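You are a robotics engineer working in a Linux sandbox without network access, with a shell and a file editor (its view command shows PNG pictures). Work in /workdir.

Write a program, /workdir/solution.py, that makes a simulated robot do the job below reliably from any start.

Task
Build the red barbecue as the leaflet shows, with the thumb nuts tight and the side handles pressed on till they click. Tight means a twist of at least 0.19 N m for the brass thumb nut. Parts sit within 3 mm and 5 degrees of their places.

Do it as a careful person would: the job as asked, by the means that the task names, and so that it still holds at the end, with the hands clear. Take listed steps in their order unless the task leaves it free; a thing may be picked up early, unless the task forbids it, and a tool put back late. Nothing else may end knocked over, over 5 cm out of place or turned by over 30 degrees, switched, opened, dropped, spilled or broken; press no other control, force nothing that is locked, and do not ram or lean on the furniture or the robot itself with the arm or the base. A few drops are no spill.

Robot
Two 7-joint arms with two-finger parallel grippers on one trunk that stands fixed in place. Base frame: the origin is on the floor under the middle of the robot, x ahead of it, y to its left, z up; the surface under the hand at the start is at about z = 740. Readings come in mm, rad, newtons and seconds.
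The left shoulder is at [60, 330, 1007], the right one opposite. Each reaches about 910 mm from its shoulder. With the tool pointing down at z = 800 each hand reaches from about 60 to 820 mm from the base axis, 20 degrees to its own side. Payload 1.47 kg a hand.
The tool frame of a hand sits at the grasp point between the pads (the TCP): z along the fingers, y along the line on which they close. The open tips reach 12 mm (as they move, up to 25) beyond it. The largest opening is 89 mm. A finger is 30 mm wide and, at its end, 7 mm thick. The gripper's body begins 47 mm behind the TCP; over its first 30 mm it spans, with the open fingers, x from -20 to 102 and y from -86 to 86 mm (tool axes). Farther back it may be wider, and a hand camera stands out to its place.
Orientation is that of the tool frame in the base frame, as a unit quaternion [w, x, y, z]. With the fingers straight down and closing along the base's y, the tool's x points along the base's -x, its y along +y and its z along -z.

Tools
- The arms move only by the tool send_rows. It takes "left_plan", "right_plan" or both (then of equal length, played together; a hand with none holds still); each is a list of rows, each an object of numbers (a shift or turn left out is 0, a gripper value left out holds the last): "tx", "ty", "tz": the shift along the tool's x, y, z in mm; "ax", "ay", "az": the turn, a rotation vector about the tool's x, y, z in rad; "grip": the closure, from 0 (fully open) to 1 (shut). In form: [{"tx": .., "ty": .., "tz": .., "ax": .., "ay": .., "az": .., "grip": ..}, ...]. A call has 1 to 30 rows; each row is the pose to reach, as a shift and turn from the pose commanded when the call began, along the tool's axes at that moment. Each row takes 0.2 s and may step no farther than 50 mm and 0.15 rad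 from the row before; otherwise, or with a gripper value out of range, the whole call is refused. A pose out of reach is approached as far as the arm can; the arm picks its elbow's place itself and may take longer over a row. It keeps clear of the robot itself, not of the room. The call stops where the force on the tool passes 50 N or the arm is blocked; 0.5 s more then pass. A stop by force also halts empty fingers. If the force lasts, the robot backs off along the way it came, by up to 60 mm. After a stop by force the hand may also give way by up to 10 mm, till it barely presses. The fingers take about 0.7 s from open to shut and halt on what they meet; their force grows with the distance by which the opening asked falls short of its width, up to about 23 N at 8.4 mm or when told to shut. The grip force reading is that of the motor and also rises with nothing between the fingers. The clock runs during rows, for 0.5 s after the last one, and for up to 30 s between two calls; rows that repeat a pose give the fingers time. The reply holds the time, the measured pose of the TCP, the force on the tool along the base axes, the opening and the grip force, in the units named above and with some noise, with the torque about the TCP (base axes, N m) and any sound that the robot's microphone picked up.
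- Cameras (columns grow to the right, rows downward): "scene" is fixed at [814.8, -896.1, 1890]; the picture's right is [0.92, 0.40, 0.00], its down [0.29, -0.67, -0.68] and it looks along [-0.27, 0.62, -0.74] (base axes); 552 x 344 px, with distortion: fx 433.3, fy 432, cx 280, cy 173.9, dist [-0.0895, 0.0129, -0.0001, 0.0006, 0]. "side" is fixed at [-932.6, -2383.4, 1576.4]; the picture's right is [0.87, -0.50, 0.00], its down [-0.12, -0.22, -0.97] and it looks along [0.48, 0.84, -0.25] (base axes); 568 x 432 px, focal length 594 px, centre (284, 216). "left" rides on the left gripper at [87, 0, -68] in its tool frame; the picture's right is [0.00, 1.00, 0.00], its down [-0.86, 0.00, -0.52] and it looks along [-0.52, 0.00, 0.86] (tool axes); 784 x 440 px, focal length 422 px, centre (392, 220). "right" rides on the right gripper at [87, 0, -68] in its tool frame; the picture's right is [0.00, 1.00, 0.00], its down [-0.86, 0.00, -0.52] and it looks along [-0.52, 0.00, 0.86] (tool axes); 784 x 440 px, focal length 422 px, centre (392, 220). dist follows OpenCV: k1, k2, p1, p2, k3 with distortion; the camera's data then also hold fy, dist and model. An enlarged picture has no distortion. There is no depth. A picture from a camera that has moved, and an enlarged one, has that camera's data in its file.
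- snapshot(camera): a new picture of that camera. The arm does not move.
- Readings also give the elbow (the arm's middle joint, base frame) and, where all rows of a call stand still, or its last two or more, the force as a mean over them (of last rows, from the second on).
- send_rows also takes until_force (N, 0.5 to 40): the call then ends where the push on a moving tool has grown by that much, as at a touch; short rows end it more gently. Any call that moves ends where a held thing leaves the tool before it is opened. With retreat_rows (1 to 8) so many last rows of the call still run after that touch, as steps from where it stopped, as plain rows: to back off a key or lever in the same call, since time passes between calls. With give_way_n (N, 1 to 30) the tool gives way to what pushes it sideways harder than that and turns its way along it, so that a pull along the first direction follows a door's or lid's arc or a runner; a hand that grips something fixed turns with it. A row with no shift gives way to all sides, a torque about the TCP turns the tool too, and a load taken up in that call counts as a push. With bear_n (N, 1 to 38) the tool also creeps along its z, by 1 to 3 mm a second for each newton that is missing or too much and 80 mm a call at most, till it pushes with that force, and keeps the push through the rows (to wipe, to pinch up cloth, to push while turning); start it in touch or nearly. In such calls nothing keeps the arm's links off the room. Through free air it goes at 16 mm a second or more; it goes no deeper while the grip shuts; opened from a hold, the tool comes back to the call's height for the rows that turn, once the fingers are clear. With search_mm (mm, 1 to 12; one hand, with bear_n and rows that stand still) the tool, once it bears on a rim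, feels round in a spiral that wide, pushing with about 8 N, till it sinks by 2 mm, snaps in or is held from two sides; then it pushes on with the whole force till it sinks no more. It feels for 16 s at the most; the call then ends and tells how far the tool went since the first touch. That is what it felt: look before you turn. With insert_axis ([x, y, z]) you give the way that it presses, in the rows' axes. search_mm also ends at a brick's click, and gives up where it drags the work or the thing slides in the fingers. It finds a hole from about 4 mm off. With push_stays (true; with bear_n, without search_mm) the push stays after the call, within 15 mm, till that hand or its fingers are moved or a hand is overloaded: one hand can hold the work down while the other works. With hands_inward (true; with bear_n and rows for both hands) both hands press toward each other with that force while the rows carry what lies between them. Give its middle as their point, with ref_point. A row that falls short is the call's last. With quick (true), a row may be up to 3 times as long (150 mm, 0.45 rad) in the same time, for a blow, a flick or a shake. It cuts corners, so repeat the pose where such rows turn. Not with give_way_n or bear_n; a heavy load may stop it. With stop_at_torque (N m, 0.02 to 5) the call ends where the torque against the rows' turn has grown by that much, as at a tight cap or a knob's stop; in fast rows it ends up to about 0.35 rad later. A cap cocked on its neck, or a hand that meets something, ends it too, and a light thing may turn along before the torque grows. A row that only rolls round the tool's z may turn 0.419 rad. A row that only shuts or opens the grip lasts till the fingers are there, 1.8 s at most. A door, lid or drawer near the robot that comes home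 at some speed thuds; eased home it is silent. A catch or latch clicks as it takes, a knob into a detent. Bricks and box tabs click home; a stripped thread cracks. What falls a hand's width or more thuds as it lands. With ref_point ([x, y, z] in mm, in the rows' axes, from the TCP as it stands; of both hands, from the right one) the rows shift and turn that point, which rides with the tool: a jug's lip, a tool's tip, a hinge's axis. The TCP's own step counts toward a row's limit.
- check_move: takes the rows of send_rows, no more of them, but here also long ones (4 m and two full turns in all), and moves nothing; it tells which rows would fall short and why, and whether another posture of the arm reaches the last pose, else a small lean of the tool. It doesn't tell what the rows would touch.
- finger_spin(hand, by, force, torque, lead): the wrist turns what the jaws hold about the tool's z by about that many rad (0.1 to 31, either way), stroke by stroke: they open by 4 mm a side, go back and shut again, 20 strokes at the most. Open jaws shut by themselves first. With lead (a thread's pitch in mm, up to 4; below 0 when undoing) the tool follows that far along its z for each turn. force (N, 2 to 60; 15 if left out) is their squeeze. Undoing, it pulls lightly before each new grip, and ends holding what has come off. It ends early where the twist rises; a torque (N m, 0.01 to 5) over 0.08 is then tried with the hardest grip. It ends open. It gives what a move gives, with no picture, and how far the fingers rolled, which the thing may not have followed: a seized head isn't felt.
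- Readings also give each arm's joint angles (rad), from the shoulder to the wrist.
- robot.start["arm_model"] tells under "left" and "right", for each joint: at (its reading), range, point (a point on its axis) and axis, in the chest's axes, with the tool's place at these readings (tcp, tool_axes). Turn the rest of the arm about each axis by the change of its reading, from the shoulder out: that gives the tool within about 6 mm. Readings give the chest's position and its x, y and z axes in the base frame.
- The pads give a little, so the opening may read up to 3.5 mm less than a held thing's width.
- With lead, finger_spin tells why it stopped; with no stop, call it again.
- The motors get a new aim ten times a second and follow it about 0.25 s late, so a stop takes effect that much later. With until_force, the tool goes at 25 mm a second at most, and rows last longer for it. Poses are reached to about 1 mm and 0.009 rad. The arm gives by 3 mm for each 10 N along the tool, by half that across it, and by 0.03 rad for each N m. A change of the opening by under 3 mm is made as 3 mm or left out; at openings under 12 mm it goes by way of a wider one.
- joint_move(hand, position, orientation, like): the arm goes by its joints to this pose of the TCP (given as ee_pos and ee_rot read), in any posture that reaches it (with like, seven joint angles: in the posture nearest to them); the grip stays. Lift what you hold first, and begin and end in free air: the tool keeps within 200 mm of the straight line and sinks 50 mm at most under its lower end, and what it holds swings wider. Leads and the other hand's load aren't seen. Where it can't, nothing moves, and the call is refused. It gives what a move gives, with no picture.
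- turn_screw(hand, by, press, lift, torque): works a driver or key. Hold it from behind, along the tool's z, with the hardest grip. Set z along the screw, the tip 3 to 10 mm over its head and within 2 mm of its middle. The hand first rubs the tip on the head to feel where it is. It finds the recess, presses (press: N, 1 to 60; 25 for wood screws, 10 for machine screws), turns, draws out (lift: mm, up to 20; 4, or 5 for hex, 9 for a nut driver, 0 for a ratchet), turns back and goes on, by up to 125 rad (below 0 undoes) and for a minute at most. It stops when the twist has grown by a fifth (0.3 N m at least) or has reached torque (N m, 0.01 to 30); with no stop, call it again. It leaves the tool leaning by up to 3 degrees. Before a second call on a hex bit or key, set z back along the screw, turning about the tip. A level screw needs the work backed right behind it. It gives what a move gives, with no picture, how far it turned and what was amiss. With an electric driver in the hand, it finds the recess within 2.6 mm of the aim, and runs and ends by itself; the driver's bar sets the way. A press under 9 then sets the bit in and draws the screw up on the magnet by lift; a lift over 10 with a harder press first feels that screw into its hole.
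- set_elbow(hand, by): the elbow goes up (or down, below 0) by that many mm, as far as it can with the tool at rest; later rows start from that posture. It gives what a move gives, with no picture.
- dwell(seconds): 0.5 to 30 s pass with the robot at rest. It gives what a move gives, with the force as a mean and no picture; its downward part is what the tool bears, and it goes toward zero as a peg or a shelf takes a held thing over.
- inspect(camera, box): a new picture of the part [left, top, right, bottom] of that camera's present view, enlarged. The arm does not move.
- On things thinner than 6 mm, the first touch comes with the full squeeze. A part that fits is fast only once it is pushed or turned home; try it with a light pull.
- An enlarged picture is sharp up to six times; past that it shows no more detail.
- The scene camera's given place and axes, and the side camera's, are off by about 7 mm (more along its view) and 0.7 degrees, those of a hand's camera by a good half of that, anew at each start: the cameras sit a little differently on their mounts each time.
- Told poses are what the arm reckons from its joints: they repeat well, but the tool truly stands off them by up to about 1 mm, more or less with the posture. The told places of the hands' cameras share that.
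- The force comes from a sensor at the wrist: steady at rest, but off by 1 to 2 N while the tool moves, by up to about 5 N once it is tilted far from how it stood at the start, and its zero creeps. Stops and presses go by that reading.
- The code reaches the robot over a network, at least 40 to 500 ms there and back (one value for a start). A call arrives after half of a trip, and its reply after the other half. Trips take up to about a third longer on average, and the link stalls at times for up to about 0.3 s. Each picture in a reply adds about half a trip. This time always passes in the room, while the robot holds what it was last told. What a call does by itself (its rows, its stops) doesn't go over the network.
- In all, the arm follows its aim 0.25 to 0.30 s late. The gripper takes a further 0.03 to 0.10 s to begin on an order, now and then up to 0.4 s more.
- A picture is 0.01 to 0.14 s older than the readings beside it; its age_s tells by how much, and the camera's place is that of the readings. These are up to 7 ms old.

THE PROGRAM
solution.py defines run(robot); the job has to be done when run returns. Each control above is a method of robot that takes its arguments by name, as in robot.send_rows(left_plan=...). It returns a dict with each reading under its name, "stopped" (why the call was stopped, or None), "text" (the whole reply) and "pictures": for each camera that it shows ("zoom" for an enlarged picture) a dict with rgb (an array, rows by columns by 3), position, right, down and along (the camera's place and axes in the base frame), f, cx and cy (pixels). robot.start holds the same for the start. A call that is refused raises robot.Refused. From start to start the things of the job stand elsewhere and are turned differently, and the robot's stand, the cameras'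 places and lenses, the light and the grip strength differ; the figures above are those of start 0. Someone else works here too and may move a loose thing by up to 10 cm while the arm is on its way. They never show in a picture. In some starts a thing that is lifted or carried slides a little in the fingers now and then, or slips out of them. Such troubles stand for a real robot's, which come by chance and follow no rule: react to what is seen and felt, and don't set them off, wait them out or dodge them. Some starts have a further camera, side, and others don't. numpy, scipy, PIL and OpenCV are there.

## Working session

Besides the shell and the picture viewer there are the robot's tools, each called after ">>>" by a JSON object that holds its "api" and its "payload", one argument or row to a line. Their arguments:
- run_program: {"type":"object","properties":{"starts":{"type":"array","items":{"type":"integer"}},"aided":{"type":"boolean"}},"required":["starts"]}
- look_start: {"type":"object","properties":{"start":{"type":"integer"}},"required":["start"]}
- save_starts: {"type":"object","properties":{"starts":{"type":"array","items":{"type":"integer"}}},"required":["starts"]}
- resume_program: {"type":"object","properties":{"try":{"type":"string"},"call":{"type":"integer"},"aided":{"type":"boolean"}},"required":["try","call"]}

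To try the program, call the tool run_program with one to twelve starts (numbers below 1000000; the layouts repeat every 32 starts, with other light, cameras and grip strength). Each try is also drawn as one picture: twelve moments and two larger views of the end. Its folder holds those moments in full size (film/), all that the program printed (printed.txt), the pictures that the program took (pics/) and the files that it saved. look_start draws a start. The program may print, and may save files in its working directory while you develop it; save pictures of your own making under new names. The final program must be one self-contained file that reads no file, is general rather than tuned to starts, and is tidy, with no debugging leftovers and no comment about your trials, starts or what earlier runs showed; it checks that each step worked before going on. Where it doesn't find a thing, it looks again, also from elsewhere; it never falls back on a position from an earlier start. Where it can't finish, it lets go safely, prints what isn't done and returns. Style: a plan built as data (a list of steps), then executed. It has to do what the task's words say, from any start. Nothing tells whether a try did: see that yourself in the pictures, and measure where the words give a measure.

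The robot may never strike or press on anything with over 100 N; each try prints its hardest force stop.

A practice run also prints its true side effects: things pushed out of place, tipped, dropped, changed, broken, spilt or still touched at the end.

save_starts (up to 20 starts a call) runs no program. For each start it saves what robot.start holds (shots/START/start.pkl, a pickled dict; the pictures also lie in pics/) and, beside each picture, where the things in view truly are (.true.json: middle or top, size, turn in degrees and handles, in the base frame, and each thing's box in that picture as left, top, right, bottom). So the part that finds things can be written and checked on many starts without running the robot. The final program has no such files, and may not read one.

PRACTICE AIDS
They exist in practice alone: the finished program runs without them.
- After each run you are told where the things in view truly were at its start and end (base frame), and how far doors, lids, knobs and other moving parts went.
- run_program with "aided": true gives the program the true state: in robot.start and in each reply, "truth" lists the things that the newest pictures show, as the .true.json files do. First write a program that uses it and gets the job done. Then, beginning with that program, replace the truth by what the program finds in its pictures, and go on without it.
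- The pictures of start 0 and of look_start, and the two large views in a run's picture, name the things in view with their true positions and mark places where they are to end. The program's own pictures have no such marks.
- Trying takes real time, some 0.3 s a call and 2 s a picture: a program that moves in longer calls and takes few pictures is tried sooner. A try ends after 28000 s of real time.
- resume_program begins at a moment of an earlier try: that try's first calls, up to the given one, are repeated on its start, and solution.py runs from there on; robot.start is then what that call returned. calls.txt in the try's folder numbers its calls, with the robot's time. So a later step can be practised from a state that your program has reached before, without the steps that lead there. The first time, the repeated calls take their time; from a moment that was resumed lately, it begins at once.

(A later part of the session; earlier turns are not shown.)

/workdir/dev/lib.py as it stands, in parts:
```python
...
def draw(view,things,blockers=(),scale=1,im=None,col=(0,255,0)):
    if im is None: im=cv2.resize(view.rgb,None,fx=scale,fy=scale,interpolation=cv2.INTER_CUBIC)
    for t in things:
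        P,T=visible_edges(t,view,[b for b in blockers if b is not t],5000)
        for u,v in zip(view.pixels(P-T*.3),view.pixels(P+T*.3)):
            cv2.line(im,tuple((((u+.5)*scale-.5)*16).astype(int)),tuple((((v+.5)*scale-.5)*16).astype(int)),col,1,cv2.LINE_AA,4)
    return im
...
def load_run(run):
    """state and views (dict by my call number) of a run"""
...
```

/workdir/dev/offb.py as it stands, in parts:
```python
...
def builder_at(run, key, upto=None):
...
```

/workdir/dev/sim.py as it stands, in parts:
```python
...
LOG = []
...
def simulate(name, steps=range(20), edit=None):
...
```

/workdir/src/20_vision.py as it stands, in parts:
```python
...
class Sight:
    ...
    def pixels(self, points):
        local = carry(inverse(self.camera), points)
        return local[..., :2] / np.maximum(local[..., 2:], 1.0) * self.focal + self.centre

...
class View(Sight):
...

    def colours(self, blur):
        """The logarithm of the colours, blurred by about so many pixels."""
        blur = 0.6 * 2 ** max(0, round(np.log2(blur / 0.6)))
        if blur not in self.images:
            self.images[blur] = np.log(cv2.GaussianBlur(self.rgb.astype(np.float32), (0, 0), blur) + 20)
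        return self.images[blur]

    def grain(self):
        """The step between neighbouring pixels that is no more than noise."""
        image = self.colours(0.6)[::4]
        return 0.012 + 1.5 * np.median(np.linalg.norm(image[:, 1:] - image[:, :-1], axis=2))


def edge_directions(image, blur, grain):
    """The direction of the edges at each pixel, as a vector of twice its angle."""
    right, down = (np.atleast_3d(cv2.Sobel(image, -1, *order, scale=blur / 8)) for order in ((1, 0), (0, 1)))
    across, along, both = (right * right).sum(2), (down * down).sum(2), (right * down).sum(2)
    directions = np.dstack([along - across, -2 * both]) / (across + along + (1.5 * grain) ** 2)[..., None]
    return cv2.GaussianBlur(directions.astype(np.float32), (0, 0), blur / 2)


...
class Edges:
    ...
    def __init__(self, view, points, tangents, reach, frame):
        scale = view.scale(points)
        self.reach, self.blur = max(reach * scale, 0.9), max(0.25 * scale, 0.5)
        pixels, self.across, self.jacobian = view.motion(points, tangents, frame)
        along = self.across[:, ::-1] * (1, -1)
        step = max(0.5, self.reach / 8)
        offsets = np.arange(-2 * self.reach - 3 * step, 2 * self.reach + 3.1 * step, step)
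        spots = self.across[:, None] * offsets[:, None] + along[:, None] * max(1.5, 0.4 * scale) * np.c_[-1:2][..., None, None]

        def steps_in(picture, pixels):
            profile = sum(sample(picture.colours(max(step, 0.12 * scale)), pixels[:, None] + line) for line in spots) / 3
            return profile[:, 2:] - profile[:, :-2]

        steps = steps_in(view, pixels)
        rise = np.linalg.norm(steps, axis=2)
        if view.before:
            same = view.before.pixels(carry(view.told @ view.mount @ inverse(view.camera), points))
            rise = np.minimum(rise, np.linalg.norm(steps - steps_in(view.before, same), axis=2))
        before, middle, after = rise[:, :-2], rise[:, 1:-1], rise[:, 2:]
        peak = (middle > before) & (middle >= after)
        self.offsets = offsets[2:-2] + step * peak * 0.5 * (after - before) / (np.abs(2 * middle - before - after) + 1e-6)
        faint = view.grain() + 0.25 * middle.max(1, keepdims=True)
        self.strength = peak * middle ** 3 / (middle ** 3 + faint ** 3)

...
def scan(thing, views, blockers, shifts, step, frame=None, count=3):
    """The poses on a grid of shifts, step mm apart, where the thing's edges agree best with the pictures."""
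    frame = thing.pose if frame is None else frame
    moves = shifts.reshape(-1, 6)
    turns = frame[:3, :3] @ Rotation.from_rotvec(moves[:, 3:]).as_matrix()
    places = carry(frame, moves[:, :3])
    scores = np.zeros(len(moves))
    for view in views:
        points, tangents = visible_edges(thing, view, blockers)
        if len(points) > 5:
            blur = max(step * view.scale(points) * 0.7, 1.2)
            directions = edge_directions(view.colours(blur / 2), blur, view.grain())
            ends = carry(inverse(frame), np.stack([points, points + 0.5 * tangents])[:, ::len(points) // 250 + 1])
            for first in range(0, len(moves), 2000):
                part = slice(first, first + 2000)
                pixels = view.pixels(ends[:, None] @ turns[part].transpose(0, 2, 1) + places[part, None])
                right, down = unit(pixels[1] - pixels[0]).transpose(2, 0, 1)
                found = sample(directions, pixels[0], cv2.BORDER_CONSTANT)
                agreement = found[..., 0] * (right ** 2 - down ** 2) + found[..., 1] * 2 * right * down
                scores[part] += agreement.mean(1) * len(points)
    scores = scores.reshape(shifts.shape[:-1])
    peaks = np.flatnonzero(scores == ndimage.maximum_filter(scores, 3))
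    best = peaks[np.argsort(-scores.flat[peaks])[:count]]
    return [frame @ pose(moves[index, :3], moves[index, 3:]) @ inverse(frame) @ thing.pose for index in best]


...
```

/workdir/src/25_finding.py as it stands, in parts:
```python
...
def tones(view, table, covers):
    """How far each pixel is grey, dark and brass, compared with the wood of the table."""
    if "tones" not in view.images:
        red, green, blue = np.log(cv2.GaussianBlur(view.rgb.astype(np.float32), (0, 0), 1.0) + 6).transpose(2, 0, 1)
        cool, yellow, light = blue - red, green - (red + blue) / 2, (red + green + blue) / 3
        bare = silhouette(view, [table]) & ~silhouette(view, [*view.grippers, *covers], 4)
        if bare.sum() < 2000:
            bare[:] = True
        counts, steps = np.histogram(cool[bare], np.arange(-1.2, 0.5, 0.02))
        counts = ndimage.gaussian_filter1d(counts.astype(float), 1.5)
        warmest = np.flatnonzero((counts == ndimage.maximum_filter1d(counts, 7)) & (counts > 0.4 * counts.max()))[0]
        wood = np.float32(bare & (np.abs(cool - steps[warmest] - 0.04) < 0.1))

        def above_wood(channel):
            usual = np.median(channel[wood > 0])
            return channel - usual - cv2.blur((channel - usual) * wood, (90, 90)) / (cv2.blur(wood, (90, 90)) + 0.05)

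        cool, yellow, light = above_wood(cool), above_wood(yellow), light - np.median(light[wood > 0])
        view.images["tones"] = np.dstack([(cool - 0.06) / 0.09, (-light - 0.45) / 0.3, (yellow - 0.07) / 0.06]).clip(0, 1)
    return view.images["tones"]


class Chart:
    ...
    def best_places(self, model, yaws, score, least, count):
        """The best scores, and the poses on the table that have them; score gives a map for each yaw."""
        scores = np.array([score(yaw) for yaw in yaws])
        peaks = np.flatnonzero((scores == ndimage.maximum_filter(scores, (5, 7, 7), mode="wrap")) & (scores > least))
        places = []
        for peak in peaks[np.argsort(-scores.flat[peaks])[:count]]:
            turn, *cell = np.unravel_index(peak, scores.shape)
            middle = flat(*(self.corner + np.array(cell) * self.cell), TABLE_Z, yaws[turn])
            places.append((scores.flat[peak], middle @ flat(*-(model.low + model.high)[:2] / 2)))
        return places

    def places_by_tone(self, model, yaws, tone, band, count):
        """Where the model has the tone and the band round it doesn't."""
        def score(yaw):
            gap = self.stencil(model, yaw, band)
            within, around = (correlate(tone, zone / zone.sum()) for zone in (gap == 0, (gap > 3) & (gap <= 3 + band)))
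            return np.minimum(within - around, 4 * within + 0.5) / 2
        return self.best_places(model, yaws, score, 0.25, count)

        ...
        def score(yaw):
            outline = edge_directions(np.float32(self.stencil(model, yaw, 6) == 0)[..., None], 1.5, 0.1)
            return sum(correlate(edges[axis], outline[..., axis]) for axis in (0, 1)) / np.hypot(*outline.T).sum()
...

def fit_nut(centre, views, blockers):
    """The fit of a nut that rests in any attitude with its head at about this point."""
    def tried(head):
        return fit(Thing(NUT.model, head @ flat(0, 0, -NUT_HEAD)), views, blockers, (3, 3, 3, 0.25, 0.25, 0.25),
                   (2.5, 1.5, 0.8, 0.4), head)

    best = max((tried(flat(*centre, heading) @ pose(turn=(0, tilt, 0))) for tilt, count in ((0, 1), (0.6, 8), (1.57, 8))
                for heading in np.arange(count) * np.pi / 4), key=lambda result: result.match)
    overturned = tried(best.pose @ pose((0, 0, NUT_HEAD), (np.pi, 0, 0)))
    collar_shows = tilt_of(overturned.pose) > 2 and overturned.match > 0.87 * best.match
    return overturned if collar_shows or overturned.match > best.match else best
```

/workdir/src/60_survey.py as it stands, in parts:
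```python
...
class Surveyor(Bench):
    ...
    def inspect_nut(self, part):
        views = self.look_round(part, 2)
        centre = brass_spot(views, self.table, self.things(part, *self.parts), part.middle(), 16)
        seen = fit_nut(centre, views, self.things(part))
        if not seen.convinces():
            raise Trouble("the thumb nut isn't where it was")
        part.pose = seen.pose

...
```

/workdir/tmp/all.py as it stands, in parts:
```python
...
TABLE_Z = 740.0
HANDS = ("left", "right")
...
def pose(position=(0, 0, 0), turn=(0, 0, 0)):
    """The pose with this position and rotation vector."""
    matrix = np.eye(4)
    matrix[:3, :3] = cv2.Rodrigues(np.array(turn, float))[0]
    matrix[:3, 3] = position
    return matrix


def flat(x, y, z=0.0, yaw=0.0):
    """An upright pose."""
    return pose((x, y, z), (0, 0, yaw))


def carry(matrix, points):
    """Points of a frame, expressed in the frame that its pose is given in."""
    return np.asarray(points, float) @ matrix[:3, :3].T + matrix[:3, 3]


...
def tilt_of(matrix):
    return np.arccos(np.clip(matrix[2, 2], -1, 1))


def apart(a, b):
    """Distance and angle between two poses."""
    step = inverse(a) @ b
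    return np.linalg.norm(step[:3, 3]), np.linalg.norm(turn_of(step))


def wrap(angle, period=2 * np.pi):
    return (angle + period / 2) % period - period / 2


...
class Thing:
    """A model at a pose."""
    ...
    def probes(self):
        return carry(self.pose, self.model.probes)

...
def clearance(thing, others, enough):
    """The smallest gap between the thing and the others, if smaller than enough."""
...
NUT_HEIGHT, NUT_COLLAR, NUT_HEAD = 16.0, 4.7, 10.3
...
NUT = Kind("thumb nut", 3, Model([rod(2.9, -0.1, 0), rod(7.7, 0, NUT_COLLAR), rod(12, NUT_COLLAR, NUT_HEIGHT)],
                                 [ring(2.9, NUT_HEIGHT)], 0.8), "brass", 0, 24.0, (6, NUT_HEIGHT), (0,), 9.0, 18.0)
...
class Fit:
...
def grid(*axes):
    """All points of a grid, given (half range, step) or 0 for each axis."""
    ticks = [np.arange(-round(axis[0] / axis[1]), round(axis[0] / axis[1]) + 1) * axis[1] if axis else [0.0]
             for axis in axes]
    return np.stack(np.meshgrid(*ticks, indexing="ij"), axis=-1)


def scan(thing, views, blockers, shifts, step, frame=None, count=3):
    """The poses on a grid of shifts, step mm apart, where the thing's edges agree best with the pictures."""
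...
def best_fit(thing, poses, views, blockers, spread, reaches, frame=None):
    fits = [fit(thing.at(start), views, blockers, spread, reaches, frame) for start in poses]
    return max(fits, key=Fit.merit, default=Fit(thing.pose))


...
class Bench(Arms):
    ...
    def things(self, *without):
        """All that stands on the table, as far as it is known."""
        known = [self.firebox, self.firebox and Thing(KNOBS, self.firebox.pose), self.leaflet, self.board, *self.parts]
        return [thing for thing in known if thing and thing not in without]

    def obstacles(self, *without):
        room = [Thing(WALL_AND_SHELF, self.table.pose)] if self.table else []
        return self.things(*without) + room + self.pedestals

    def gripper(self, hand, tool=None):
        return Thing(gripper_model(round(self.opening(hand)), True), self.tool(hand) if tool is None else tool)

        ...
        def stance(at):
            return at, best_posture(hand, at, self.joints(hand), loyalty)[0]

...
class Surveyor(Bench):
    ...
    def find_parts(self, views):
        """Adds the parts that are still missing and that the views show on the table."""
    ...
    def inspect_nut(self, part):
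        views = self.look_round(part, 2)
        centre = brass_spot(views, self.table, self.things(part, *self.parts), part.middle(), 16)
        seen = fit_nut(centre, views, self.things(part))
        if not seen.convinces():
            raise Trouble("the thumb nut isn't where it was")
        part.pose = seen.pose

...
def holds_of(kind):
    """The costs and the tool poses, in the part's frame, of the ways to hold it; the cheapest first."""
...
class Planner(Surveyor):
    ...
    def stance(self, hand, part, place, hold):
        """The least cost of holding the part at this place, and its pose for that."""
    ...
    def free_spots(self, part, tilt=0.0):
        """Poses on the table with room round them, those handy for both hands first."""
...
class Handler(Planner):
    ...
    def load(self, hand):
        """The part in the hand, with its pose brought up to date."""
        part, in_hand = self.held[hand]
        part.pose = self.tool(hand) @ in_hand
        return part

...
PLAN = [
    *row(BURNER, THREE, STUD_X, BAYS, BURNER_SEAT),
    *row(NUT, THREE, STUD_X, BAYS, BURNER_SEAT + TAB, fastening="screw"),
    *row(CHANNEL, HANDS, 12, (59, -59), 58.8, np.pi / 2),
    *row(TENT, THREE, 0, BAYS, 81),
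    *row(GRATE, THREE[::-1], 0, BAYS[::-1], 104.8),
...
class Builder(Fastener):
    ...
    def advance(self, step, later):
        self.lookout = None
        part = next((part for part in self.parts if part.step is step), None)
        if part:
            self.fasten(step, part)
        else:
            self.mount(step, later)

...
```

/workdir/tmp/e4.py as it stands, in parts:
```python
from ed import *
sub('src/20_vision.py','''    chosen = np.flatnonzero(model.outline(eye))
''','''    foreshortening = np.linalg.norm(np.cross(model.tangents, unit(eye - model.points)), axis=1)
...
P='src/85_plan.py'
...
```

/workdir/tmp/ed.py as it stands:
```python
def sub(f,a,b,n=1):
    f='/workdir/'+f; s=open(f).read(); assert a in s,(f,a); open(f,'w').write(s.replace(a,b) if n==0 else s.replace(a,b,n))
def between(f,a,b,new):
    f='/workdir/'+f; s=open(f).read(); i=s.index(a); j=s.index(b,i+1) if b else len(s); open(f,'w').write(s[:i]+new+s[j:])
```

```bash
cd /workdir; for r in 172 177; do ls runs/033_start$r | tr '\n' ' '; cat runs/033_start$r/printed.txt | tail -5; tail -3 runs/033_start$r/dev.txt; tail -3 runs/033_start$r/calls.txt; done; for d in runs/033*; do echo $d $(grep -h "missing\|fit_nut\|TROUBLE\|END" $d/dev.txt | sed 's/\[[0-9]*\] //; s/fit_nut//; s/\[[^]]*\] tilt//; s/  */ /g' | tr '\n' '|'); done; free -m
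```

```text
calls.txt dev.txt film film.png pics printed.txt solution.py 41 87.4 s snapshot
42 92.2 s joint_move
43 92.5 s snapshot
calls.txt dev.txt film film.png pics printed.txt solution.py 38 76.0 s joint_move
39 78.2 s send_rows
40 78.2 s snapshot
runs/033_start164 missing []| 0.80/0.81 0.04| 0.84/0.85 0.02| 0.76/0.78 0.04|=== END t 150 cpu 38 real 283|
runs/033_start168 missing []| 0.77/0.79 0.04| 0.75/0.76 0.07| 0.73/0.75 0.06|=== END t 141 cpu 41 real 274|
runs/033_start169 missing []| 0.69/0.66 0.12| 0.77/0.78 0.03| 0.73/0.73 0.04|=== END t 119 cpu 36 real 241|
runs/033_start170 missing []| 0.77/0.75 0.03| 0.82/0.81 0.03| 0.79/0.81 0.05|=== END t 133 cpu 40 real 284|
runs/033_start171 missing []| 0.80/0.80 0.04| 0.79/0.79 0.02| 0.86/0.84 0.02|=== END t 176 cpu 40 real 305|
runs/033_start172
runs/033_start173 missing []| 0.84/0.83 0.05| 0.74/0.74 0.03| 0.79/0.77 0.03|=== END t 122 cpu 37 real 269|
runs/033_start174 missing []| 0.80/0.78 0.08| 0.75/0.73 0.04| 0.78/0.77 3.10|=== END t 128 cpu 39 real 266|
runs/033_start175 missing []| 0.79/0.79 0.04| 0.82/0.82 0.02| 0.78/0.81 3.12|=== END t 136 cpu 41 real 264|
runs/033_start176 missing []| 0.79/0.75 0.55| 0.77/0.77 0.06| 0.74/0.74 0.06|=== END t 140 cpu 39 real 261|
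runs/033_start177
runs/033_start178 missing []| 0.61/0.61 0.10| 0.62/0.59 0.19| 0.67/0.64 0.05|=== END t 135 cpu 39 real 266|
               total        used        free      shared  buff/cache   available
Mem:            3984         362        3564          13         279        3622
Swap:              0           0           0
```

```bash
cd /workdir/tmp; cat > e3.py <<'EOF'
from ed import *
between('src/20_vision.py', '    def colours(self, blur):', '    def grain', '''    def colours(self, blur):
        """The logarithm of the colours, blurred by about so many pixels."""
        return log_colours(self, 0.6 * 2 ** max(0, round(np.log2(blur / 0.6))))

''')
sub('src/20_vision.py', '''    def grain(self):
''', '''    @functools.cached_property
    def grain(self):
''')
sub('src/20_vision.py', 'def edge_directions(', '''@functools.lru_cache(12)
def log_colours(view, blur):
    return np.log(cv2.GaussianBlur(view.rgb.astype(np.float32), (0, 0), blur) + 20)


def edge_directions(''')
sub('src/20_vision.py', 'view.grain()', 'view.grain', 0); sub('src/25_finding.py', 'view.grain()', 'view.grain', 0)
sub('src/20_vision.py', 'range(0, len(moves), 2000)', 'range(0, len(moves), 500)'); sub('src/20_vision.py', 'first + 2000', 'first + 500')
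sub('src/25_finding.py', '''        view.images["tones"] = np.dstack([(cool - 0.06) / 0.09, (-light - 0.45) / 0.3, (yellow - 0.07) / 0.06]).clip(0, 1)
    return view.images["tones"]
''', '''        shares = np.dstack([(cool - 0.06) / 0.09, (-light - 0.45) / 0.3, (yellow - 0.07) / 0.06])
        view.images["tones"] = np.uint8(255 * shares.clip(0, 1))
    return view.images["tones"] / np.float32(255)
''')
between('src/25_finding.py', '        scores = np.array([score(yaw) for yaw in yaws])', '    def places_by_tone', '''        peaks = [np.zeros((0, 4))]
        for turn, yaw in enumerate(yaws):
            scores = score(yaw)
            cells = np.argwhere((scores == cv2.dilate(scores, np.ones((7, 7)))) & (scores > least))
            peaks.append(np.c_[scores[tuple(cells.T)], np.full(len(cells), turn), cells])
        peaks, places = np.vstack(peaks), []
        peaks = peaks[np.argsort(-peaks[:, 0])]
        for rank, (value, turn, *cell) in enumerate(peaks):
            beaten = (np.abs(wrap(peaks[:rank, 1] - turn, len(yaws))) < 3) & (np.abs(peaks[:rank, 2:] - cell) < 4).all(1)
            if not beaten.any():
                middle = flat(*(self.corner + np.array(cell) * self.cell), TABLE_Z, yaws[int(turn)])
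                places.append((value, middle @ flat(*-(model.low + model.high)[:2] / 2)))
            if len(places) == count:
                break
        return places

''')
EOF
python3 e3.py; cd ..; cat >> tmp/mem.py <<'EOF'
old = pickle.load(open(glob.glob(f'/workdir/runs/{sys.argv[1]}*')[0] + '/ck.pkl', 'rb'))[key]['parts']
print(len(b.parts), [round(min(apart(T, p.pose)[0] for n, T, _ in old if n == p.kind.name), 1) for p in b.parts])
EOF
python3 tmp/mem.py 033_start171; (python3 dev/sim.py 033_start{164,168,169,170,171} > tmp/s1.txt 2>&1 & python3 dev/sim.py 033_start{173,174,175,176,178} > tmp/s2.txt 2>&1; wait); cat tmp/s1.txt tmp/s2.txt | cut -c1-260
```

```text
imports (106, 108)
22 (130, 130)
calib (195, 216)
table (231, 252)
thumb nut (235, 268) 0.6
grate (245, 268) 2.3
heat tent (239, 269) 1.8
warming rack (242, 272) 3.1
burner (242, 272) 2.2
side handle (239, 272) 1.1
grease cup (239, 272) 0.7
flame channel (239, 272) 1.0
parts (239, 275)
[('tones', 0)]
20 [np.float64(5.1), np.float64(1.4), np.float64(3.6), np.float64(0.3), np.float64(0.1), np.float64(0.1), np.float64(0.2), np.float64(0.2), np.float64(0.4), np.float64(0.2), np.float64(0.2), np.float64(0.2), np.float64(0.1), np.float64(0.2), np.float64(0.3), np.float64(0.2), np.float64(0.3), np.float64(0.1), np.float64(0.2), np.float64(0.2)]
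033_start164 48s clock 891 
    7: *r3.5/1.0 drag [-16.  58.] l2.0/0.1
    10: *r1.0/0.5 drag [-105.    0.] r0.1/-0.0
    14: *l0.3/-0.3 drag [ 15. -26.] l0.9/-0.0
    15: *l0.4/0.2 drag [-26.  15.] l1.3/0.1
033_start168 27s clock 789 
033_start169 39s clock 843 
    7: *l1.4/-0.5 drag [   0. -135.] r0.5/0.0
033_start170 33s clock 858 
033_start171 32s clock 823 
    10: *r0.3/0.2 drag [-30.   0.] r0.0/-0.0
033_start173 31s clock 847 
    10: *r1.8/-0.5 drag [ -90. -156.] r0.2/0.0
033_start174 60s clock 965 
    4: *r3.1/-0.4 via [299. -46. 740.] l0.4/-0.0
    5: *r2.8/1.1 via [ 331. -145.  756.] *r2.9/-0.2 via [ 301. -145.  742.] l0.6/0.0
033_start175 53s clock 828 
    3: *r2.2/-0.0 via [225.   3. 740.] l0.3/0.0
    5: *r2.8/1.2 via [ 394. -226.  756.] TROUBLE no hand can take a thumb nut to its place NOT DONE [-165. -299.   13.]
    19: *l0.4/-0.0 drag [-21. -21.] l0.2/-0.0
033_start176 61s clock 859 
    6: *r1.2/0.8 drag [-39.  22.] l0.9/-0.0
    7: *l3.2/0.9
033_start178 75s clock 856 
    4: *r2.2/-0.1 via [ 295. -121.  740.] l0.5/0.0
    5: TROUBLE no hand can take a thumb nut to its place NOT DONE [-289. -464.   11.]
    10: *r0.7/0.2 drag [-60.   0.] r0.1/-0.0
    14: *l0.9/0.5 drag [-39. -22.] l1.4/-0.3
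    15: *l1.6/0.8 drag [-165.    0.] l1.1/-0.0
```

```bash
cd /workdir; cat > tmp/top.py <<'EOF'
"""top.py RUN[:KEY] ... : plan view of the known things"""
exec(open('/workdir/dev/offb.py').read())
def plan_view(b, extra=(), s=0.8):
    im = np.full((int(850 * s), int(1400 * s), 3), 255, np.uint8); c = b.table.pose[:3, 3]
    def px(P): return np.c_[(c[1] + 700 - P[:, 1]) * s, (c[0] + 400 - P[:, 0]) * s].round().astype(np.int32)
    for t in [b.table] + b.obstacles() + list(extra):
        col = (0, 0, 255) if t in extra else (0, 160, 200) if getattr(t, 'kind', None) is NUT else (0, 0, 0) if hasattr(t, 'kind') else (180, 120, 60)
        for so in t.model.solids: cv2.polylines(im, [cv2.convexHull(px(carry(t.pose, so.reshape(-1, 3))))], True, col, 1)
    return im
if __name__ == '__main__':
    ims = []
    for name in sys.argv[1:]:
        run, *key = name.split(':'); key = int(key[0]) if key else min(pickle.load(open(glob.glob(f'/workdir/runs/{run}*')[0] + '/ck.pkl', 'rb')))
        ims.append(plan_view(builder_at(run, key)))
    cv2.imwrite('/workdir/tmp/a.png', np.vstack(ims))
EOF
python3 tmp/top.py 033_start175 033_start178; cat tmp/show.py
```

```text
import sys; sys.path.insert(0,'/workdir/dev')
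from lib import *
# show.py RUN n n n ... : views with the last fits that used them
S,W=load_run(sys.argv[1]); K={k.name:k for k in KINDS}; ims=[]
plain='-p' in sys.argv
for n in [int(a) for a in sys.argv[2:] if a!='-p']:
    v=W[n]; fs=[f for f in S['fits'] if n in f['ns'] and f['kind']]
    im=v.rgb.copy()
    if fs and not plain:
        f=fs[-1]; v.camera=f['cams'][f['ns'].index(n)]; fb=Thing(FIREBOX,S['firebox']); t=Thing(K[f['kind'][0]].model,f['pose'])
        im=draw(v,[fb],[t],im=im,col=(0,160,255)); im=draw(v,[t],[fb],im=im)
    im=cv2.resize(im,(784,440)); cv2.putText(im,str(n),(5,20),0,.7,(255,255,0),2); ims.append(im)
while len(ims)%2: ims.append(ims[0]*0)
cv2.imwrite('/workdir/tmp/a.png',np.vstack([np.hstack(ims[i:i+2]) for i in range(0,len(ims),2)])[:,:,::-1])
```

View /workdir/tmp/a.png

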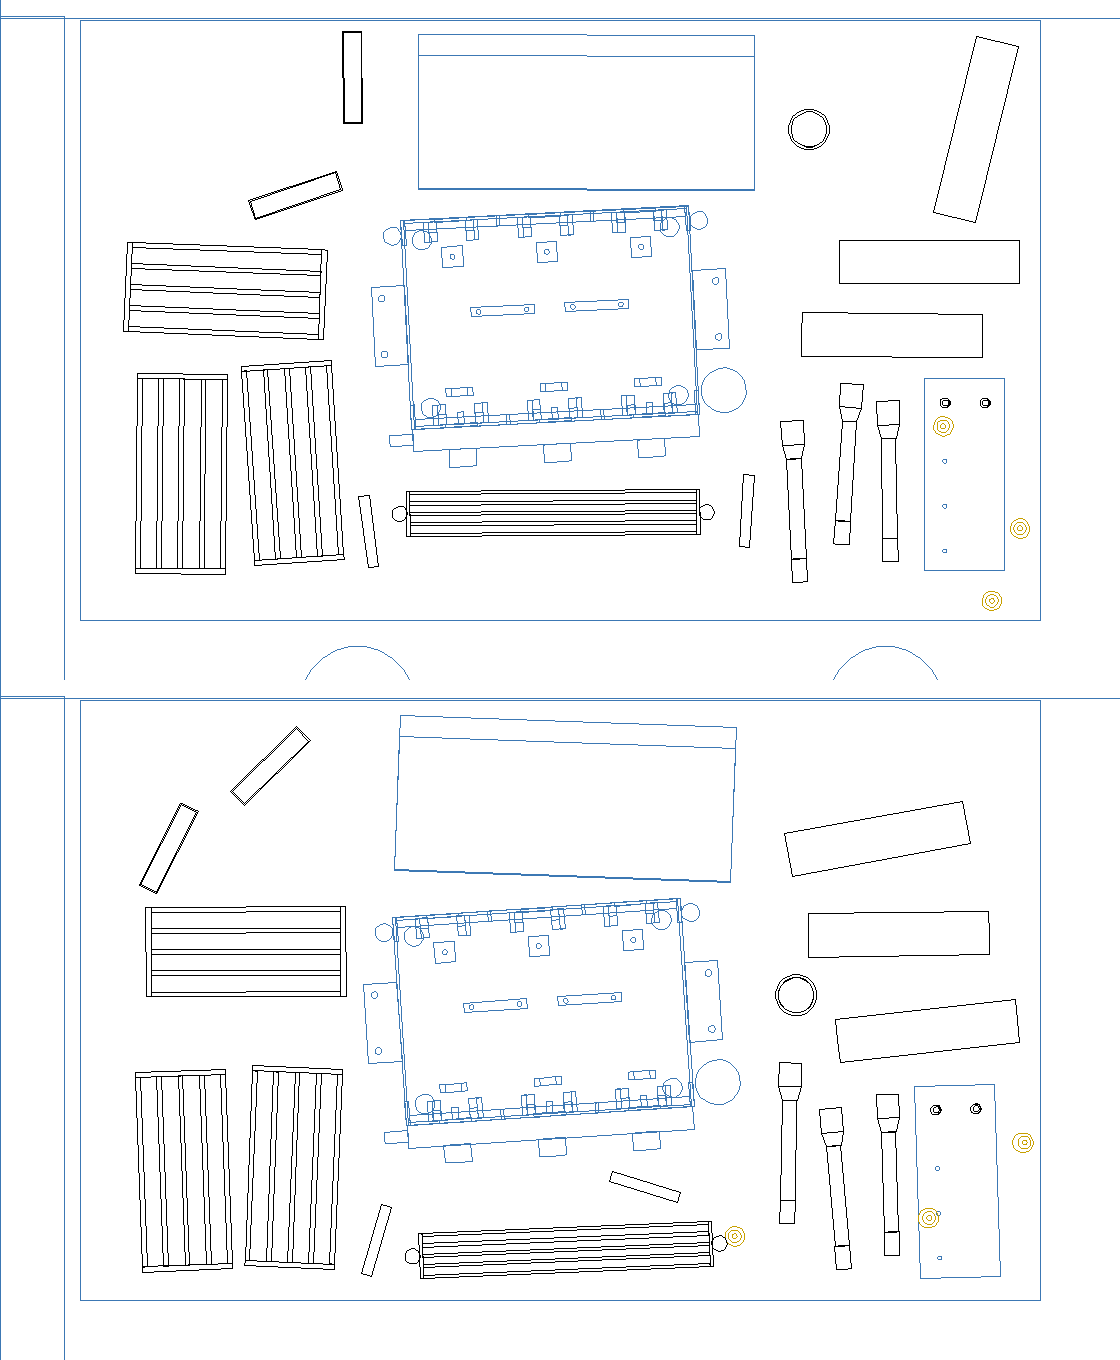

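```bash
cd /workdir; grep fit_nut runs/033_start178/dev.txt runs/033_start175/dev.txt; cat > tmp/nutv.py <<'EOF'
exec(open('/workdir/dev/offb.py').read())
ims = []
for run in sys.argv[1:]:
    S, W = load_run(run); b = builder_at(run, max(pickle.load(open(glob.glob(f'/workdir/runs/{run}*')[0] + '/ck.pkl', 'rb'))))
    for v in [v for v in S['views'] if v['zoom']][:6]:
        w = W[v['n']]; im = draw(w, [p for p in b.parts if p.kind is NUT] + [b.board], [p for p in b.parts if p.kind is NUT]); h, ww = im.shape[:2]
        ims.append(cv2.resize(im[:, ww // 2 - h // 2: ww // 2 + h // 2], (400, 400)))
cv2.imwrite('/workdir/tmp/a.png', np.vstack([np.hstack(ims[i:i + 3]) for i in range(0, len(ims), 3)])[:, :, ::-1])
EOF
python3 tmp/nutv.py 033_start178
```

```text
runs/033_start178/dev.txt:[54]    fit_nut 0.61/0.61 [ 338.  -336.4  743.4] tilt 0.10
runs/033_start178/dev.txt:[58]    fit_nut 0.62/0.59 [ 432.1 -455.8  740.3] tilt 0.19
runs/033_start178/dev.txt:[62]    fit_nut 0.67/0.64 [315.1 -93.2 739.8] tilt 0.05
runs/033_start175/dev.txt:[48]    fit_nut 0.79/0.79 [ 407.6 -402.1  755.1] tilt 0.04
runs/033_start175/dev.txt:[52]    fit_nut 0.82/0.82 [ 280.1 -498.2  740.4] tilt 0.02
runs/033_start175/dev.txt:[56]    fit_nut 0.78/0.81 [ 189.3 -463.2  756.3] tilt 3.12
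```

View /workdir/tmp/a.png

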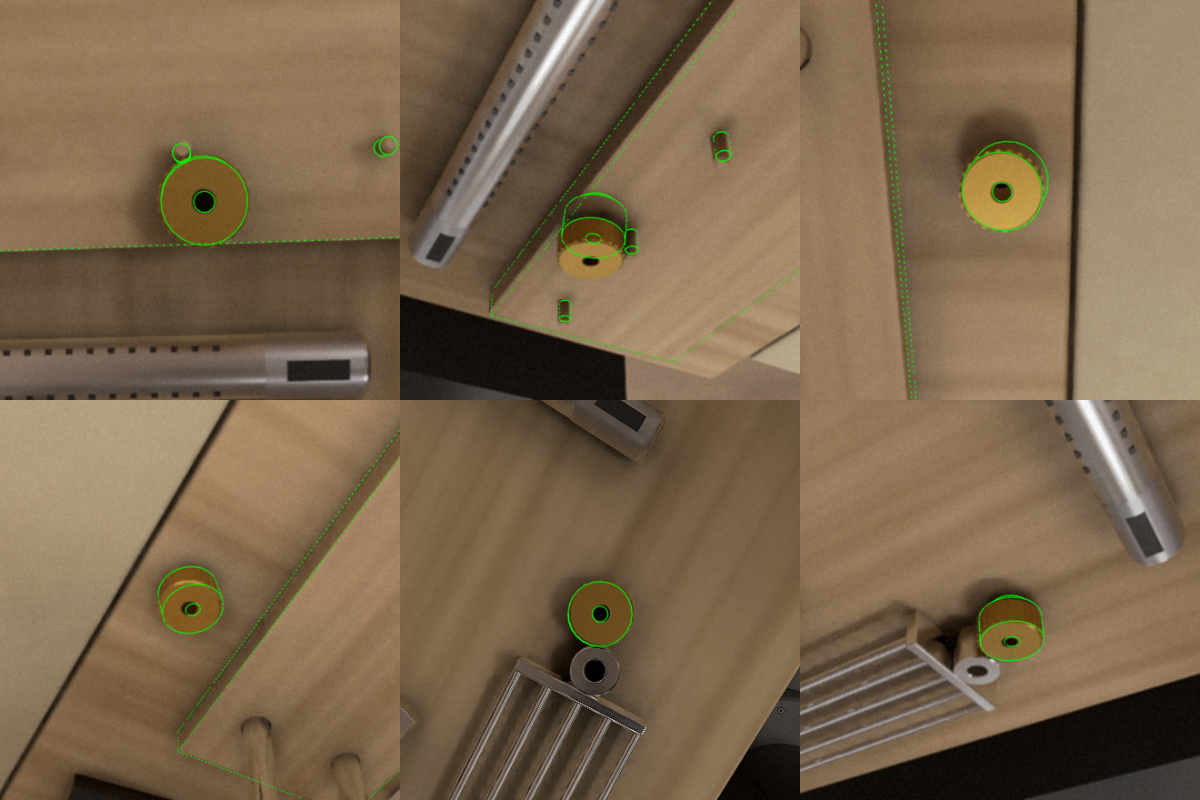

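```bash
cd /workdir; cat > tmp/nutf.py <<'EOF'
exec(open('/workdir/dev/offb.py').read())
for run in sys.argv[1:]:
    S, W = load_run(run); CK = pickle.load(open(glob.glob(f'/workdir/runs/{run}*')[0] + '/ck.pkl', 'rb')); b = builder_at(run, max(CK))
    old = [p for p in b.parts if p.kind is NUT]; b.parts = [p for p in b.parts if p.kind is not NUT]
    board, b.board = b.board, None; others, b.parts = b.parts, []
    b.find_parts.__func__.__globals__['KINDS'] = (NUT,); b.find_parts([W[v['n']] for v in S['views'] if not v['zoom']]); nuts = b.parts; b.parts = nuts + others; b.board = board
    Z = [W[v['n']] for v in S['views'] if v['zoom']]
    for i, o in enumerate(old):
        p = min(nuts, key=lambda p: np.linalg.norm(p.middle() - o.middle())); guess = p.middle(); t = time.time()
        b.look_round = lambda *a: Z[2 * i:2 * i + 2]
        _fit_nut = fit_nut; R = []
        def fit_nut(c, *a): r = _fit_nut(c, *a); R.append((c, r)); return r
        try: b.inspect_nut(p)
        except Trouble as e: print(e)
        fit_nut = _fit_nut; c, r = R[0]
        print(run, 'guess', guess.round(), 'spot', (c - guess).round(), '%.2f' % r.match, 'fit', (p.middle() - guess).round(), 'tilt %.2f' % tilt_of(p.pose), 'low %.1f' % (p.probes()[:, 2].min() - 740), 'gap %.1f' % clearance(p, b.things(p), 9), 'old tilt %.2f' % tilt_of(o.pose), '%.1fs' % (time.time() - t))
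EOF
(python3 tmp/nutf.py 033_start{164,168,169,170,171} > tmp/s1.txt 2>&1 & python3 tmp/nutf.py 033_start{173,174,175,176,178} > tmp/s2.txt 2>&1; wait); cat tmp/s1.txt tmp/s2.txt
```

```text
033_start164 guess [ 577. -197.  752.] spot [ 1.  1. -2.] 0.80 fit [ 1.  1. -3.] tilt 0.05 low 0.0 gap 9.0 old tilt 0.04 0.4s
033_start164 guess [ 412. -394.  754.] spot [-0.  0.  2.] 0.84 fit [-1.  4.  8.] tilt 0.02 low 13.2 gap -2.3 old tilt 0.02 0.3s
033_start164 guess [ 367. -146.  752.] spot [ 0. -1. -2.] 0.76 fit [-0. -1. -4.] tilt 0.04 low -0.1 gap 9.0 old tilt 0.04 0.4s
033_start168 guess [ 290. -260.  759.] spot [ 1. -1.  3.] 0.77 fit [ 1. -1.  3.] tilt 0.04 low 13.6 gap -1.6 old tilt 0.04 0.4s
033_start168 guess [ 260. -208.  749.] spot [0. 0. 1.] 0.75 fit [-0.  1. -2.] tilt 0.07 low -1.0 gap 9.0 old tilt 0.07 0.4s
033_start168 guess [ 447. -588.  755.] spot [-3.  6.  6.] 0.73 fit [-3.  6.  6.] tilt 0.06 low 12.4 gap -2.6 old tilt 0.06 0.4s
033_start169 guess [ 352. -411.  762.] spot [-1.  0.  2.] 0.69 fit [-0. -0.  0.] tilt 0.12 low 13.3 gap -0.5 old tilt 0.12 0.4s
033_start169 guess [ 295. -176.  748.] spot [-1.  1.  1.] 0.77 fit [-1.  0. -1.] tilt 0.03 low -1.2 gap 9.0 old tilt 0.03 0.4s
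033_start169 guess [ 351. -135.  748.] spot [-0. -0.  1.] 0.72 fit [-1.  0. -1.] tilt 0.04 low -1.8 gap 9.0 old tilt 0.04 0.4s
033_start170 guess [ 207. -354.  757.] spot [-2. -0. -5.] 0.77 fit [-2.  0. -9.] tilt 0.03 low -0.2 gap 9.0 old tilt 0.03 0.4s
033_start170 guess [ 267. -341.  757.] spot [ 0. -0.  5.] 0.82 fit [ 0. -1.  5.] tilt 0.03 low 13.8 gap -2.5 old tilt 0.03 0.4s
033_start170 guess [ 349. -336.  757.] spot [-1. -0.  5.] 0.79 fit [-1. -1.  5.] tilt 0.05 low 13.7 gap -2.7 old tilt 0.05 0.4s
033_start171 guess [ 205. -327.  752.] spot [-2. -0. -0.] 0.80 fit [-2.  1. -5.] tilt 0.04 low -1.5 gap 9.0 old tilt 0.04 0.4s
033_start171 guess [ 580. -514.  748.] spot [-1.  2.  0.] 0.79 fit [-1.  1.  1.] tilt 0.03 low 0.3 gap 9.0 old tilt 0.02 0.4s
033_start171 guess [ 316. -431.  759.] spot [-2. -1.  3.] 0.86 fit [-2. -0.  3.] tilt 0.02 low 13.9 gap -1.7 old tilt 0.02 0.4s
033_start173 guess [ 206. -422.  756.] spot [-1. -1. -5.] 0.84 fit [-0. -0. -9.] tilt 0.05 low -1.1 gap 9.0 old tilt 0.05 0.4s
033_start173 guess [ 469. -278.  750.] spot [ 1. -1. -0.] 0.74 fit [ 0. -1. -1.] tilt 0.03 low 0.8 gap 9.0 old tilt 0.03 0.4s
033_start173 guess [273. -27. 761.] spot [-1. -0.  3.] 0.79 fit [-0. -1. -0.] tilt 0.03 low 12.8 gap -2.0 old tilt 0.03 0.4s
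033_start174 guess [ 349. -404.  753.] spot [ 1. -1. -4.] 0.80 fit [ 0. -0. -5.] tilt 0.08 low -0.5 gap 0.5 old tilt 0.08 0.4s
033_start174 guess [327. -47. 750.] spot [-2. -0.  2.] 0.75 fit [-1.  1. -1.] tilt 0.03 low 0.7 gap 9.0 old tilt 0.04 0.4s
033_start174 guess [ 369. -261.  749.] spot [-1. -1. -0.] 0.78 fit [-1. -0. -1.] tilt 3.10 low -0.9 gap 4.4 old tilt 3.10 0.4s
033_start175 guess [ 405. -405.  763.] spot [2. 3. 2.] 0.79 fit [3. 3. 0.] tilt 0.04 low 14.8 gap -0.5 old tilt 0.04 0.4s
033_start175 guess [ 281. -498.  744.] spot [-1. -0.  5.] 0.82 fit [-1. -0.  5.] tilt 0.04 low 0.1 gap 7.0 old tilt 0.02 0.4s
033_start175 guess [ 193. -463.  750.] spot [-4. -1. -4.] 0.78 fit [-4. -0. -2.] tilt 3.12 low 0.1 gap 9.0 old tilt 3.12 0.4s
033_start176 guess [ 333. -428.  756.] spot [ 1.  0. -4.] 0.79 fit [ 1.  1. -6.] tilt 0.55 low -0.3 gap 0.2 old tilt 0.55 0.4s
033_start176 guess [ 275. -405.  759.] spot [-0.  0.  3.] 0.77 fit [-1. -0.  2.] tilt 0.06 low 13.1 gap -1.4 old tilt 0.06 0.4s
033_start176 guess [ 333. -343.  757.] spot [ 0. -2.  4.] 0.74 fit [ 0. -2.  4.] tilt 0.05 low 12.7 gap -1.4 old tilt 0.06 0.4s
033_start178 guess [ 338. -333.  755.] spot [ 0. -0.  1.] 0.62 fit [-0. -2. -4.] tilt 0.10 low 2.7 gap -7.0 old tilt 0.10 0.3s
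033_start178 guess [ 432. -454.  754.] spot [-0.  0. -3.] 0.62 fit [-0. -1. -6.] tilt 0.19 low -1.1 gap 9.0 old tilt 0.19 0.4s
033_start178 guess [316. -94. 750.] spot [-0.  1.  0.] 0.67 fit [-1.  1. -2.] tilt 0.05 low -0.6 gap -0.2 old tilt 0.05 0.4s
```

```bash
cd /workdir/tmp; cat > e4.py <<'EOF'
from ed import *
between('src/25_finding.py', 'def fit_nut(', None, '''def fit_nut(centre, views, blockers):
    """The fit of a nut that rests in any attitude with its head at about this point."""
    def tried(head, sway=0.25):
        nut = Thing(NUT.model, head @ flat(0, 0, -NUT_HEAD))
        starts = [nut.pose] + scan(nut, views, [], grid((8, 2), (8, 2), (12, 2), 0, 0, 0), 2.0, pose(centre), 1)
        return best_fit(nut, starts, views, blockers, (3, 3, 3, sway, sway, sway), (2.5, 1.5, 0.8, 0.4), head)

    level = tried(pose(centre), 0.002)
    best = max((tried(flat(*centre, heading) @ pose(turn=(0, tilt, 0))) for tilt in (0.6, 1.57)
                for heading in np.arange(8) * np.pi / 4), key=Fit.merit)
    best = best if abs(np.sin(tilt_of(best.pose))) > 0.2 and best.match > level.match + 0.02 else level
    overturned = tried(best.pose @ pose((0, 0, NUT_HEAD), (np.pi, 0, 0)), 0.002 if best is level else 0.25)
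    collar_shows = tilt_of(overturned.pose) > 2 and overturned.match > 0.87 * best.match
    return overturned if collar_shows or overturned.match > best.match else best
''')
sub('src/60_survey.py', 'self.things(part, *self.parts), part.middle(), 16)', 'self.things(self.board, *self.parts), part.middle(), 16)')
EOF
python3 e4.py; cd ..; sed -i "s/'%.2f' % r.match,/'%.2f' % r.match, [round(x, 2) for x in (MM[0], MM[-1])],/; s/_fit_nut = fit_nut; R = \[\]/_fit_nut = fit_nut; R = []; MM = []/" tmp/nutf.py; sed -i '1a _bf = best_fit\ndef best_fit(*a): r = _bf(*a); MM.append(float(r.match)); return r' tmp/nutf.py
(python3 tmp/nutf.py 033_start{164,168,169,170,171} > tmp/s1.txt 2>&1 & python3 tmp/nutf.py 033_start{173,174,175,176,178} > tmp/s2.txt 2>&1; wait); cat tmp/s1.txt tmp/s2.txt | cut -c10-
```

```text
164 guess [ 577. -197.  752.] spot [ 1.  1. -2.] 0.74 [0.74, 0.52] fit [ 1.  1. -3.] tilt 0.00 low 0.3 gap 9.0 old tilt 0.04 1.9s
164 guess [ 412. -394.  754.] spot [-1.  4.  1.] 0.82 [0.82, 0.49] fit [-1.  4.  8.] tilt 0.00 low 13.3 gap -2.3 old tilt 0.02 1.8s
164 guess [ 367. -146.  752.] spot [ 0. -1. -2.] 0.73 [0.73, 0.49] fit [-0. -1. -4.] tilt 0.00 low 0.1 gap 9.0 old tilt 0.04 1.8s
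168 guess [ 290. -260.  759.] spot [ 1. -1.  3.] 0.72 [0.72, 0.49] fit [ 1. -1.  3.] tilt 0.00 low 13.9 gap -1.3 old tilt 0.04 1.8s
168 guess [ 260. -208.  749.] spot [0. 0. 1.] 0.73 [0.73, 0.48] fit [-0.  1. -2.] tilt 0.00 low -0.5 gap 9.0 old tilt 0.07 1.9s
168 guess [ 447. -588.  755.] spot [-3.  6.  7.] 0.68 [0.68, 0.49] fit [-3.  6.  6.] tilt 0.00 low 12.6 gap -2.4 old tilt 0.06 1.9s
169 guess [ 352. -411.  762.] spot [-1.  0.  2.] 0.65 [0.65, 0.42] fit [-0.  0.  0.] tilt 0.00 low 13.9 gap 0.1 old tilt 0.12 2.0s
169 guess [ 295. -176.  748.] spot [-1.  1.  1.] 0.77 [0.77, 0.49] fit [-1.  1. -1.] tilt 0.00 low -1.1 gap 9.0 old tilt 0.03 1.9s
169 guess [ 351. -135.  748.] spot [-0. -0.  1.] 0.68 [0.68, 0.47] fit [-1.  0. -1.] tilt 0.00 low -1.4 gap 9.0 old tilt 0.04 1.9s
170 guess [ 207. -354.  757.] spot [-2. -0. -5.] 0.74 [0.74, 0.45] fit [-2.  0. -9.] tilt 0.00 low -0.1 gap 9.0 old tilt 0.03 1.8s
170 guess [ 267. -341.  757.] spot [ 0. -0.  5.] 0.79 [0.79, 0.5] fit [ 0. -1.  5.] tilt 0.00 low 13.8 gap -2.5 old tilt 0.03 1.7s
170 guess [ 349. -336.  757.] spot [-1. -0.  5.] 0.75 [0.75, 0.53] fit [-1. -1.  5.] tilt 0.00 low 13.8 gap -2.6 old tilt 0.05 1.7s
171 guess [ 205. -327.  752.] spot [-2. -0. -0.] 0.79 [0.79, 0.48] fit [-2.  0. -5.] tilt 0.00 low -1.2 gap 9.0 old tilt 0.04 1.8s
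171 guess [ 580. -514.  748.] spot [-1.  2.  0.] 0.77 [0.77, 0.45] fit [-1.  1.  1.] tilt 0.00 low 0.4 gap 9.0 old tilt 0.02 1.8s
171 guess [ 316. -431.  759.] spot [-3. -0. -1.] 0.85 [0.85, 0.48] fit [-2. -0.  3.] tilt 0.00 low 13.9 gap -1.7 old tilt 0.02 1.8s
173 guess [ 206. -422.  756.] spot [-1. -1. -5.] 0.81 [0.81, 0.5] fit [-1. -1. -9.] tilt 0.00 low -0.8 gap 9.0 old tilt 0.05 1.9s
173 guess [ 469. -278.  750.] spot [ 1. -1. -0.] 0.70 [0.7, 0.49] fit [ 0. -1. -1.] tilt 0.00 low 1.0 gap 9.0 old tilt 0.03 1.9s
173 guess [273. -27. 761.] spot [-1. -0.  3.] 0.79 [0.79, 0.47] fit [-1. -1. -0.] tilt 0.00 low 13.0 gap -1.9 old tilt 0.03 2.0s
174 guess [ 349. -404.  753.] spot [ 1. -1. -4.] 0.77 [0.77, 0.52] fit [-0. -1. -4.] tilt 0.00 low -0.0 gap 1.0 old tilt 0.08 1.9s
174 guess [327. -47. 750.] spot [-2. -0.  2.] 0.74 [0.74, 0.46] fit [-1.  0. -1.] tilt 0.00 low 0.9 gap 9.0 old tilt 0.04 2.0s
174 guess [ 369. -261.  749.] spot [-1. -1. -0.] 0.75 [0.74, 0.75] fit [-1. -0. -1.] tilt 3.14 low -0.3 gap 4.4 old tilt 3.10 2.0s
175 guess [ 405. -405.  763.] spot [2. 3. 2.] 0.78 [0.78, 0.46] fit [3. 3. 0.] tilt 0.00 low 14.9 gap -0.5 old tilt 0.04 1.9s
175 guess [ 281. -498.  744.] spot [-1. -1.  5.] 0.81 [0.81, 0.51] fit [-1.  0.  5.] tilt 0.00 low 0.3 gap 7.1 old tilt 0.02 1.9s
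175 guess [ 193. -463.  750.] spot [-4. -1. -4.] 0.77 [0.81, 0.77] fit [-4. -0. -2.] tilt 3.14 low 0.3 gap 9.0 old tilt 3.12 1.9s
176 guess [ 333. -428.  756.] spot [ 1.  0. -4.] 0.78 [0.48, 0.47] fit [ 1.  1. -6.] tilt 0.54 low -0.3 gap 0.2 old tilt 0.55 1.8s
176 guess [ 275. -405.  759.] spot [-0.  0.  3.] 0.72 [0.72, 0.52] fit [-1. -0.  2.] tilt 0.00 low 13.5 gap -1.1 old tilt 0.06 1.7s
176 guess [ 333. -343.  757.] spot [ 0. -2.  4.] 0.69 [0.69, 0.52] fit [ 1. -2.  4.] tilt 0.00 low 12.9 gap -1.3 old tilt 0.06 1.7s
178 guess [ 338. -333.  755.] spot [-1. -2.  7.] 0.63 [0.63, 0.45] fit [-1. -1.  7.] tilt 0.00 low 13.7 gap -2.3 old tilt 0.10 1.8s
178 guess [ 432. -454.  754.] spot [-0.  0. -3.] 0.58 [0.58, 0.4] fit [-0.  0. -7.] tilt 0.00 low -0.4 gap 9.0 old tilt 0.19 1.9s
178 guess [316. -94. 750.] spot [-0.  1.  0.] 0.64 [0.64, 0.44] fit [-1.  1. -2.] tilt 0.00 low -0.2 gap 0.0 old tilt 0.05 1.8s
```

```bash
cd /workdir; cat > tmp/t2.py <<'EOF'
exec(open('/workdir/dev/sim.py').read().split("if __name__")[0]); exec(open('/workdir/tmp/top.py').read().split("\n", 2)[2].split("if __name__")[0])
b = simulate('033_start175', range(5))
b.advance(PLAN[5], PLAN[6:]); p = b.way.part; print(LOG, p.pose)
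tool = b.way.end @ b.way.hold; print(tool)
cv2.imwrite('/workdir/tmp/a.png', plan_view(b, [p, b.gripper('right', tool)]))
for hand in HANDS:
    R = [(round(c, 2), round(b.stance(hand, p, p.pose, h)[0], 2), round(float(np.arctan2(h[2, 0], -h[2, 2])), 1)) for c, h in holds_of(NUT)]
    print(hand, sorted({(r[2]) for r in R if np.isfinite(r[1])}))
for halt in itertools.islice(b.free_spots(p, 0.26), 16):
    print(halt[:3, 3].round(), halt[:3, 2].round(1), [sorted({round(float(np.arctan2(h[2, 0], -h[2, 2])), 1) for c, h in holds_of(NUT) if np.isfinite(b.stance(hand, p, halt, h)[0])})[::4] for hand in HANDS[1:]])
EOF
python3 tmp/t2.py 2>&1 | cut -c1-250
```

```text
033_start175 20s clock 287 
    3: *r2.2/-0.0 via [225.   3. 740.] l0.3/0.0
['r2.0/-0.3', '*r2.8/1.2 via [ 394. -226.  756.]'] [[   0.26    0.97    0.    394.41]
 [   0.17   -0.05    0.98 -225.97]
 [   0.95   -0.25   -0.18  754.61]
 [   0.      0.      0.      1.  ]]
[[  -0.11   -0.97   -0.24  398.13]
 [  -0.98    0.07    0.18 -232.25]
 [  -0.16    0.25   -0.96  771.65]
 [   0.      0.      0.      1.  ]]
left [-2.2, -2.1, -2.0, -1.9, -1.8, -1.7, -1.6, -1.5, -1.4, 1.6, 1.7, 1.8, 1.9, 2.0, 2.1, 2.2]
right [-2.5, -2.4, -2.3, -2.2, -2.1, -2.0, -1.9, -1.8, -1.7, -1.6, -1.5, -1.4, 1.6, 1.7, 1.8, 1.9, 2.0, 2.1, 2.2, 2.3, 2.4, 2.5]
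[ 223. -218.  742.] [0.3 0.  1. ] [[-0.9, -0.5, -0.1, 0.3, 0.7, 1.1]]
[ 225. -220.  742.] [0.  0.3 1. ] [[-1.0, -0.6, -0.2, 0.2, 0.6, 1.0, 1.4]]
[ 227. -218.  742.] [-0.3  0.   1. ] [[-1.0, -0.6, -0.2, 0.2, 0.6, 1.0]]
[ 225. -216.  742.] [-0.  -0.3  1. ] [[-1.0, -0.6, -0.2, 0.2, 0.6, 1.0, 1.4]]
[ 295. -243.  742.] [0.3 0.  1. ] [[-1.0, -0.6, -0.2, 0.2, 0.6, 1.0, 1.4]]
[ 297. -245.  742.] [0.  0.3 1. ] [[-1.0, -0.6, -0.2, 0.2, 0.6, 1.0, 1.4]]
[ 300. -243.  742.] [-0.3  0.   1. ] [[-1.0, -0.6, -0.2, 0.2, 0.6, 1.0, 1.4]]
[ 297. -241.  742.] [-0.  -0.3  1. ] [[-0.9, -0.5, -0.1, 0.3, 0.7, 1.1]]
[ 392. -218.  742.] [0.3 0.  1. ] [[-1.0, -0.6, -0.2, 0.2, 0.6, 1.0]]
[ 394. -220.  742.] [0.  0.3 1. ] [[-1.0, -0.6, -0.2, 0.2, 0.6, 1.0]]
[ 396. -218.  742.] [-0.3  0.   1. ] [[-0.9, -0.5, -0.1, 0.3, 0.7, 1.1]]
[ 394. -216.  742.] [-0.  -0.3  1. ] [[-0.8, -0.4, 0.0, 0.4, 0.8, 1.2]]
[ 223. -292.  742.] [0.3 0.  1. ] [[-0.9, -0.5, -0.1, 0.3, 0.7, 1.1]]
[ 225. -294.  742.] [0.  0.3 1. ] [[-0.9, -0.5, -0.1, 0.3, 0.7, 1.1]]
[ 227. -292.  742.] [-0.3  0.   1. ] [[-1.0, -0.6, -0.2, 0.6, 1.0]]
[ 225. -290.  742.] [-0.  -0.3  1. ] [[-1.0, -0.6, -0.2, 0.2, 0.6, 1.0, 1.4]]
```

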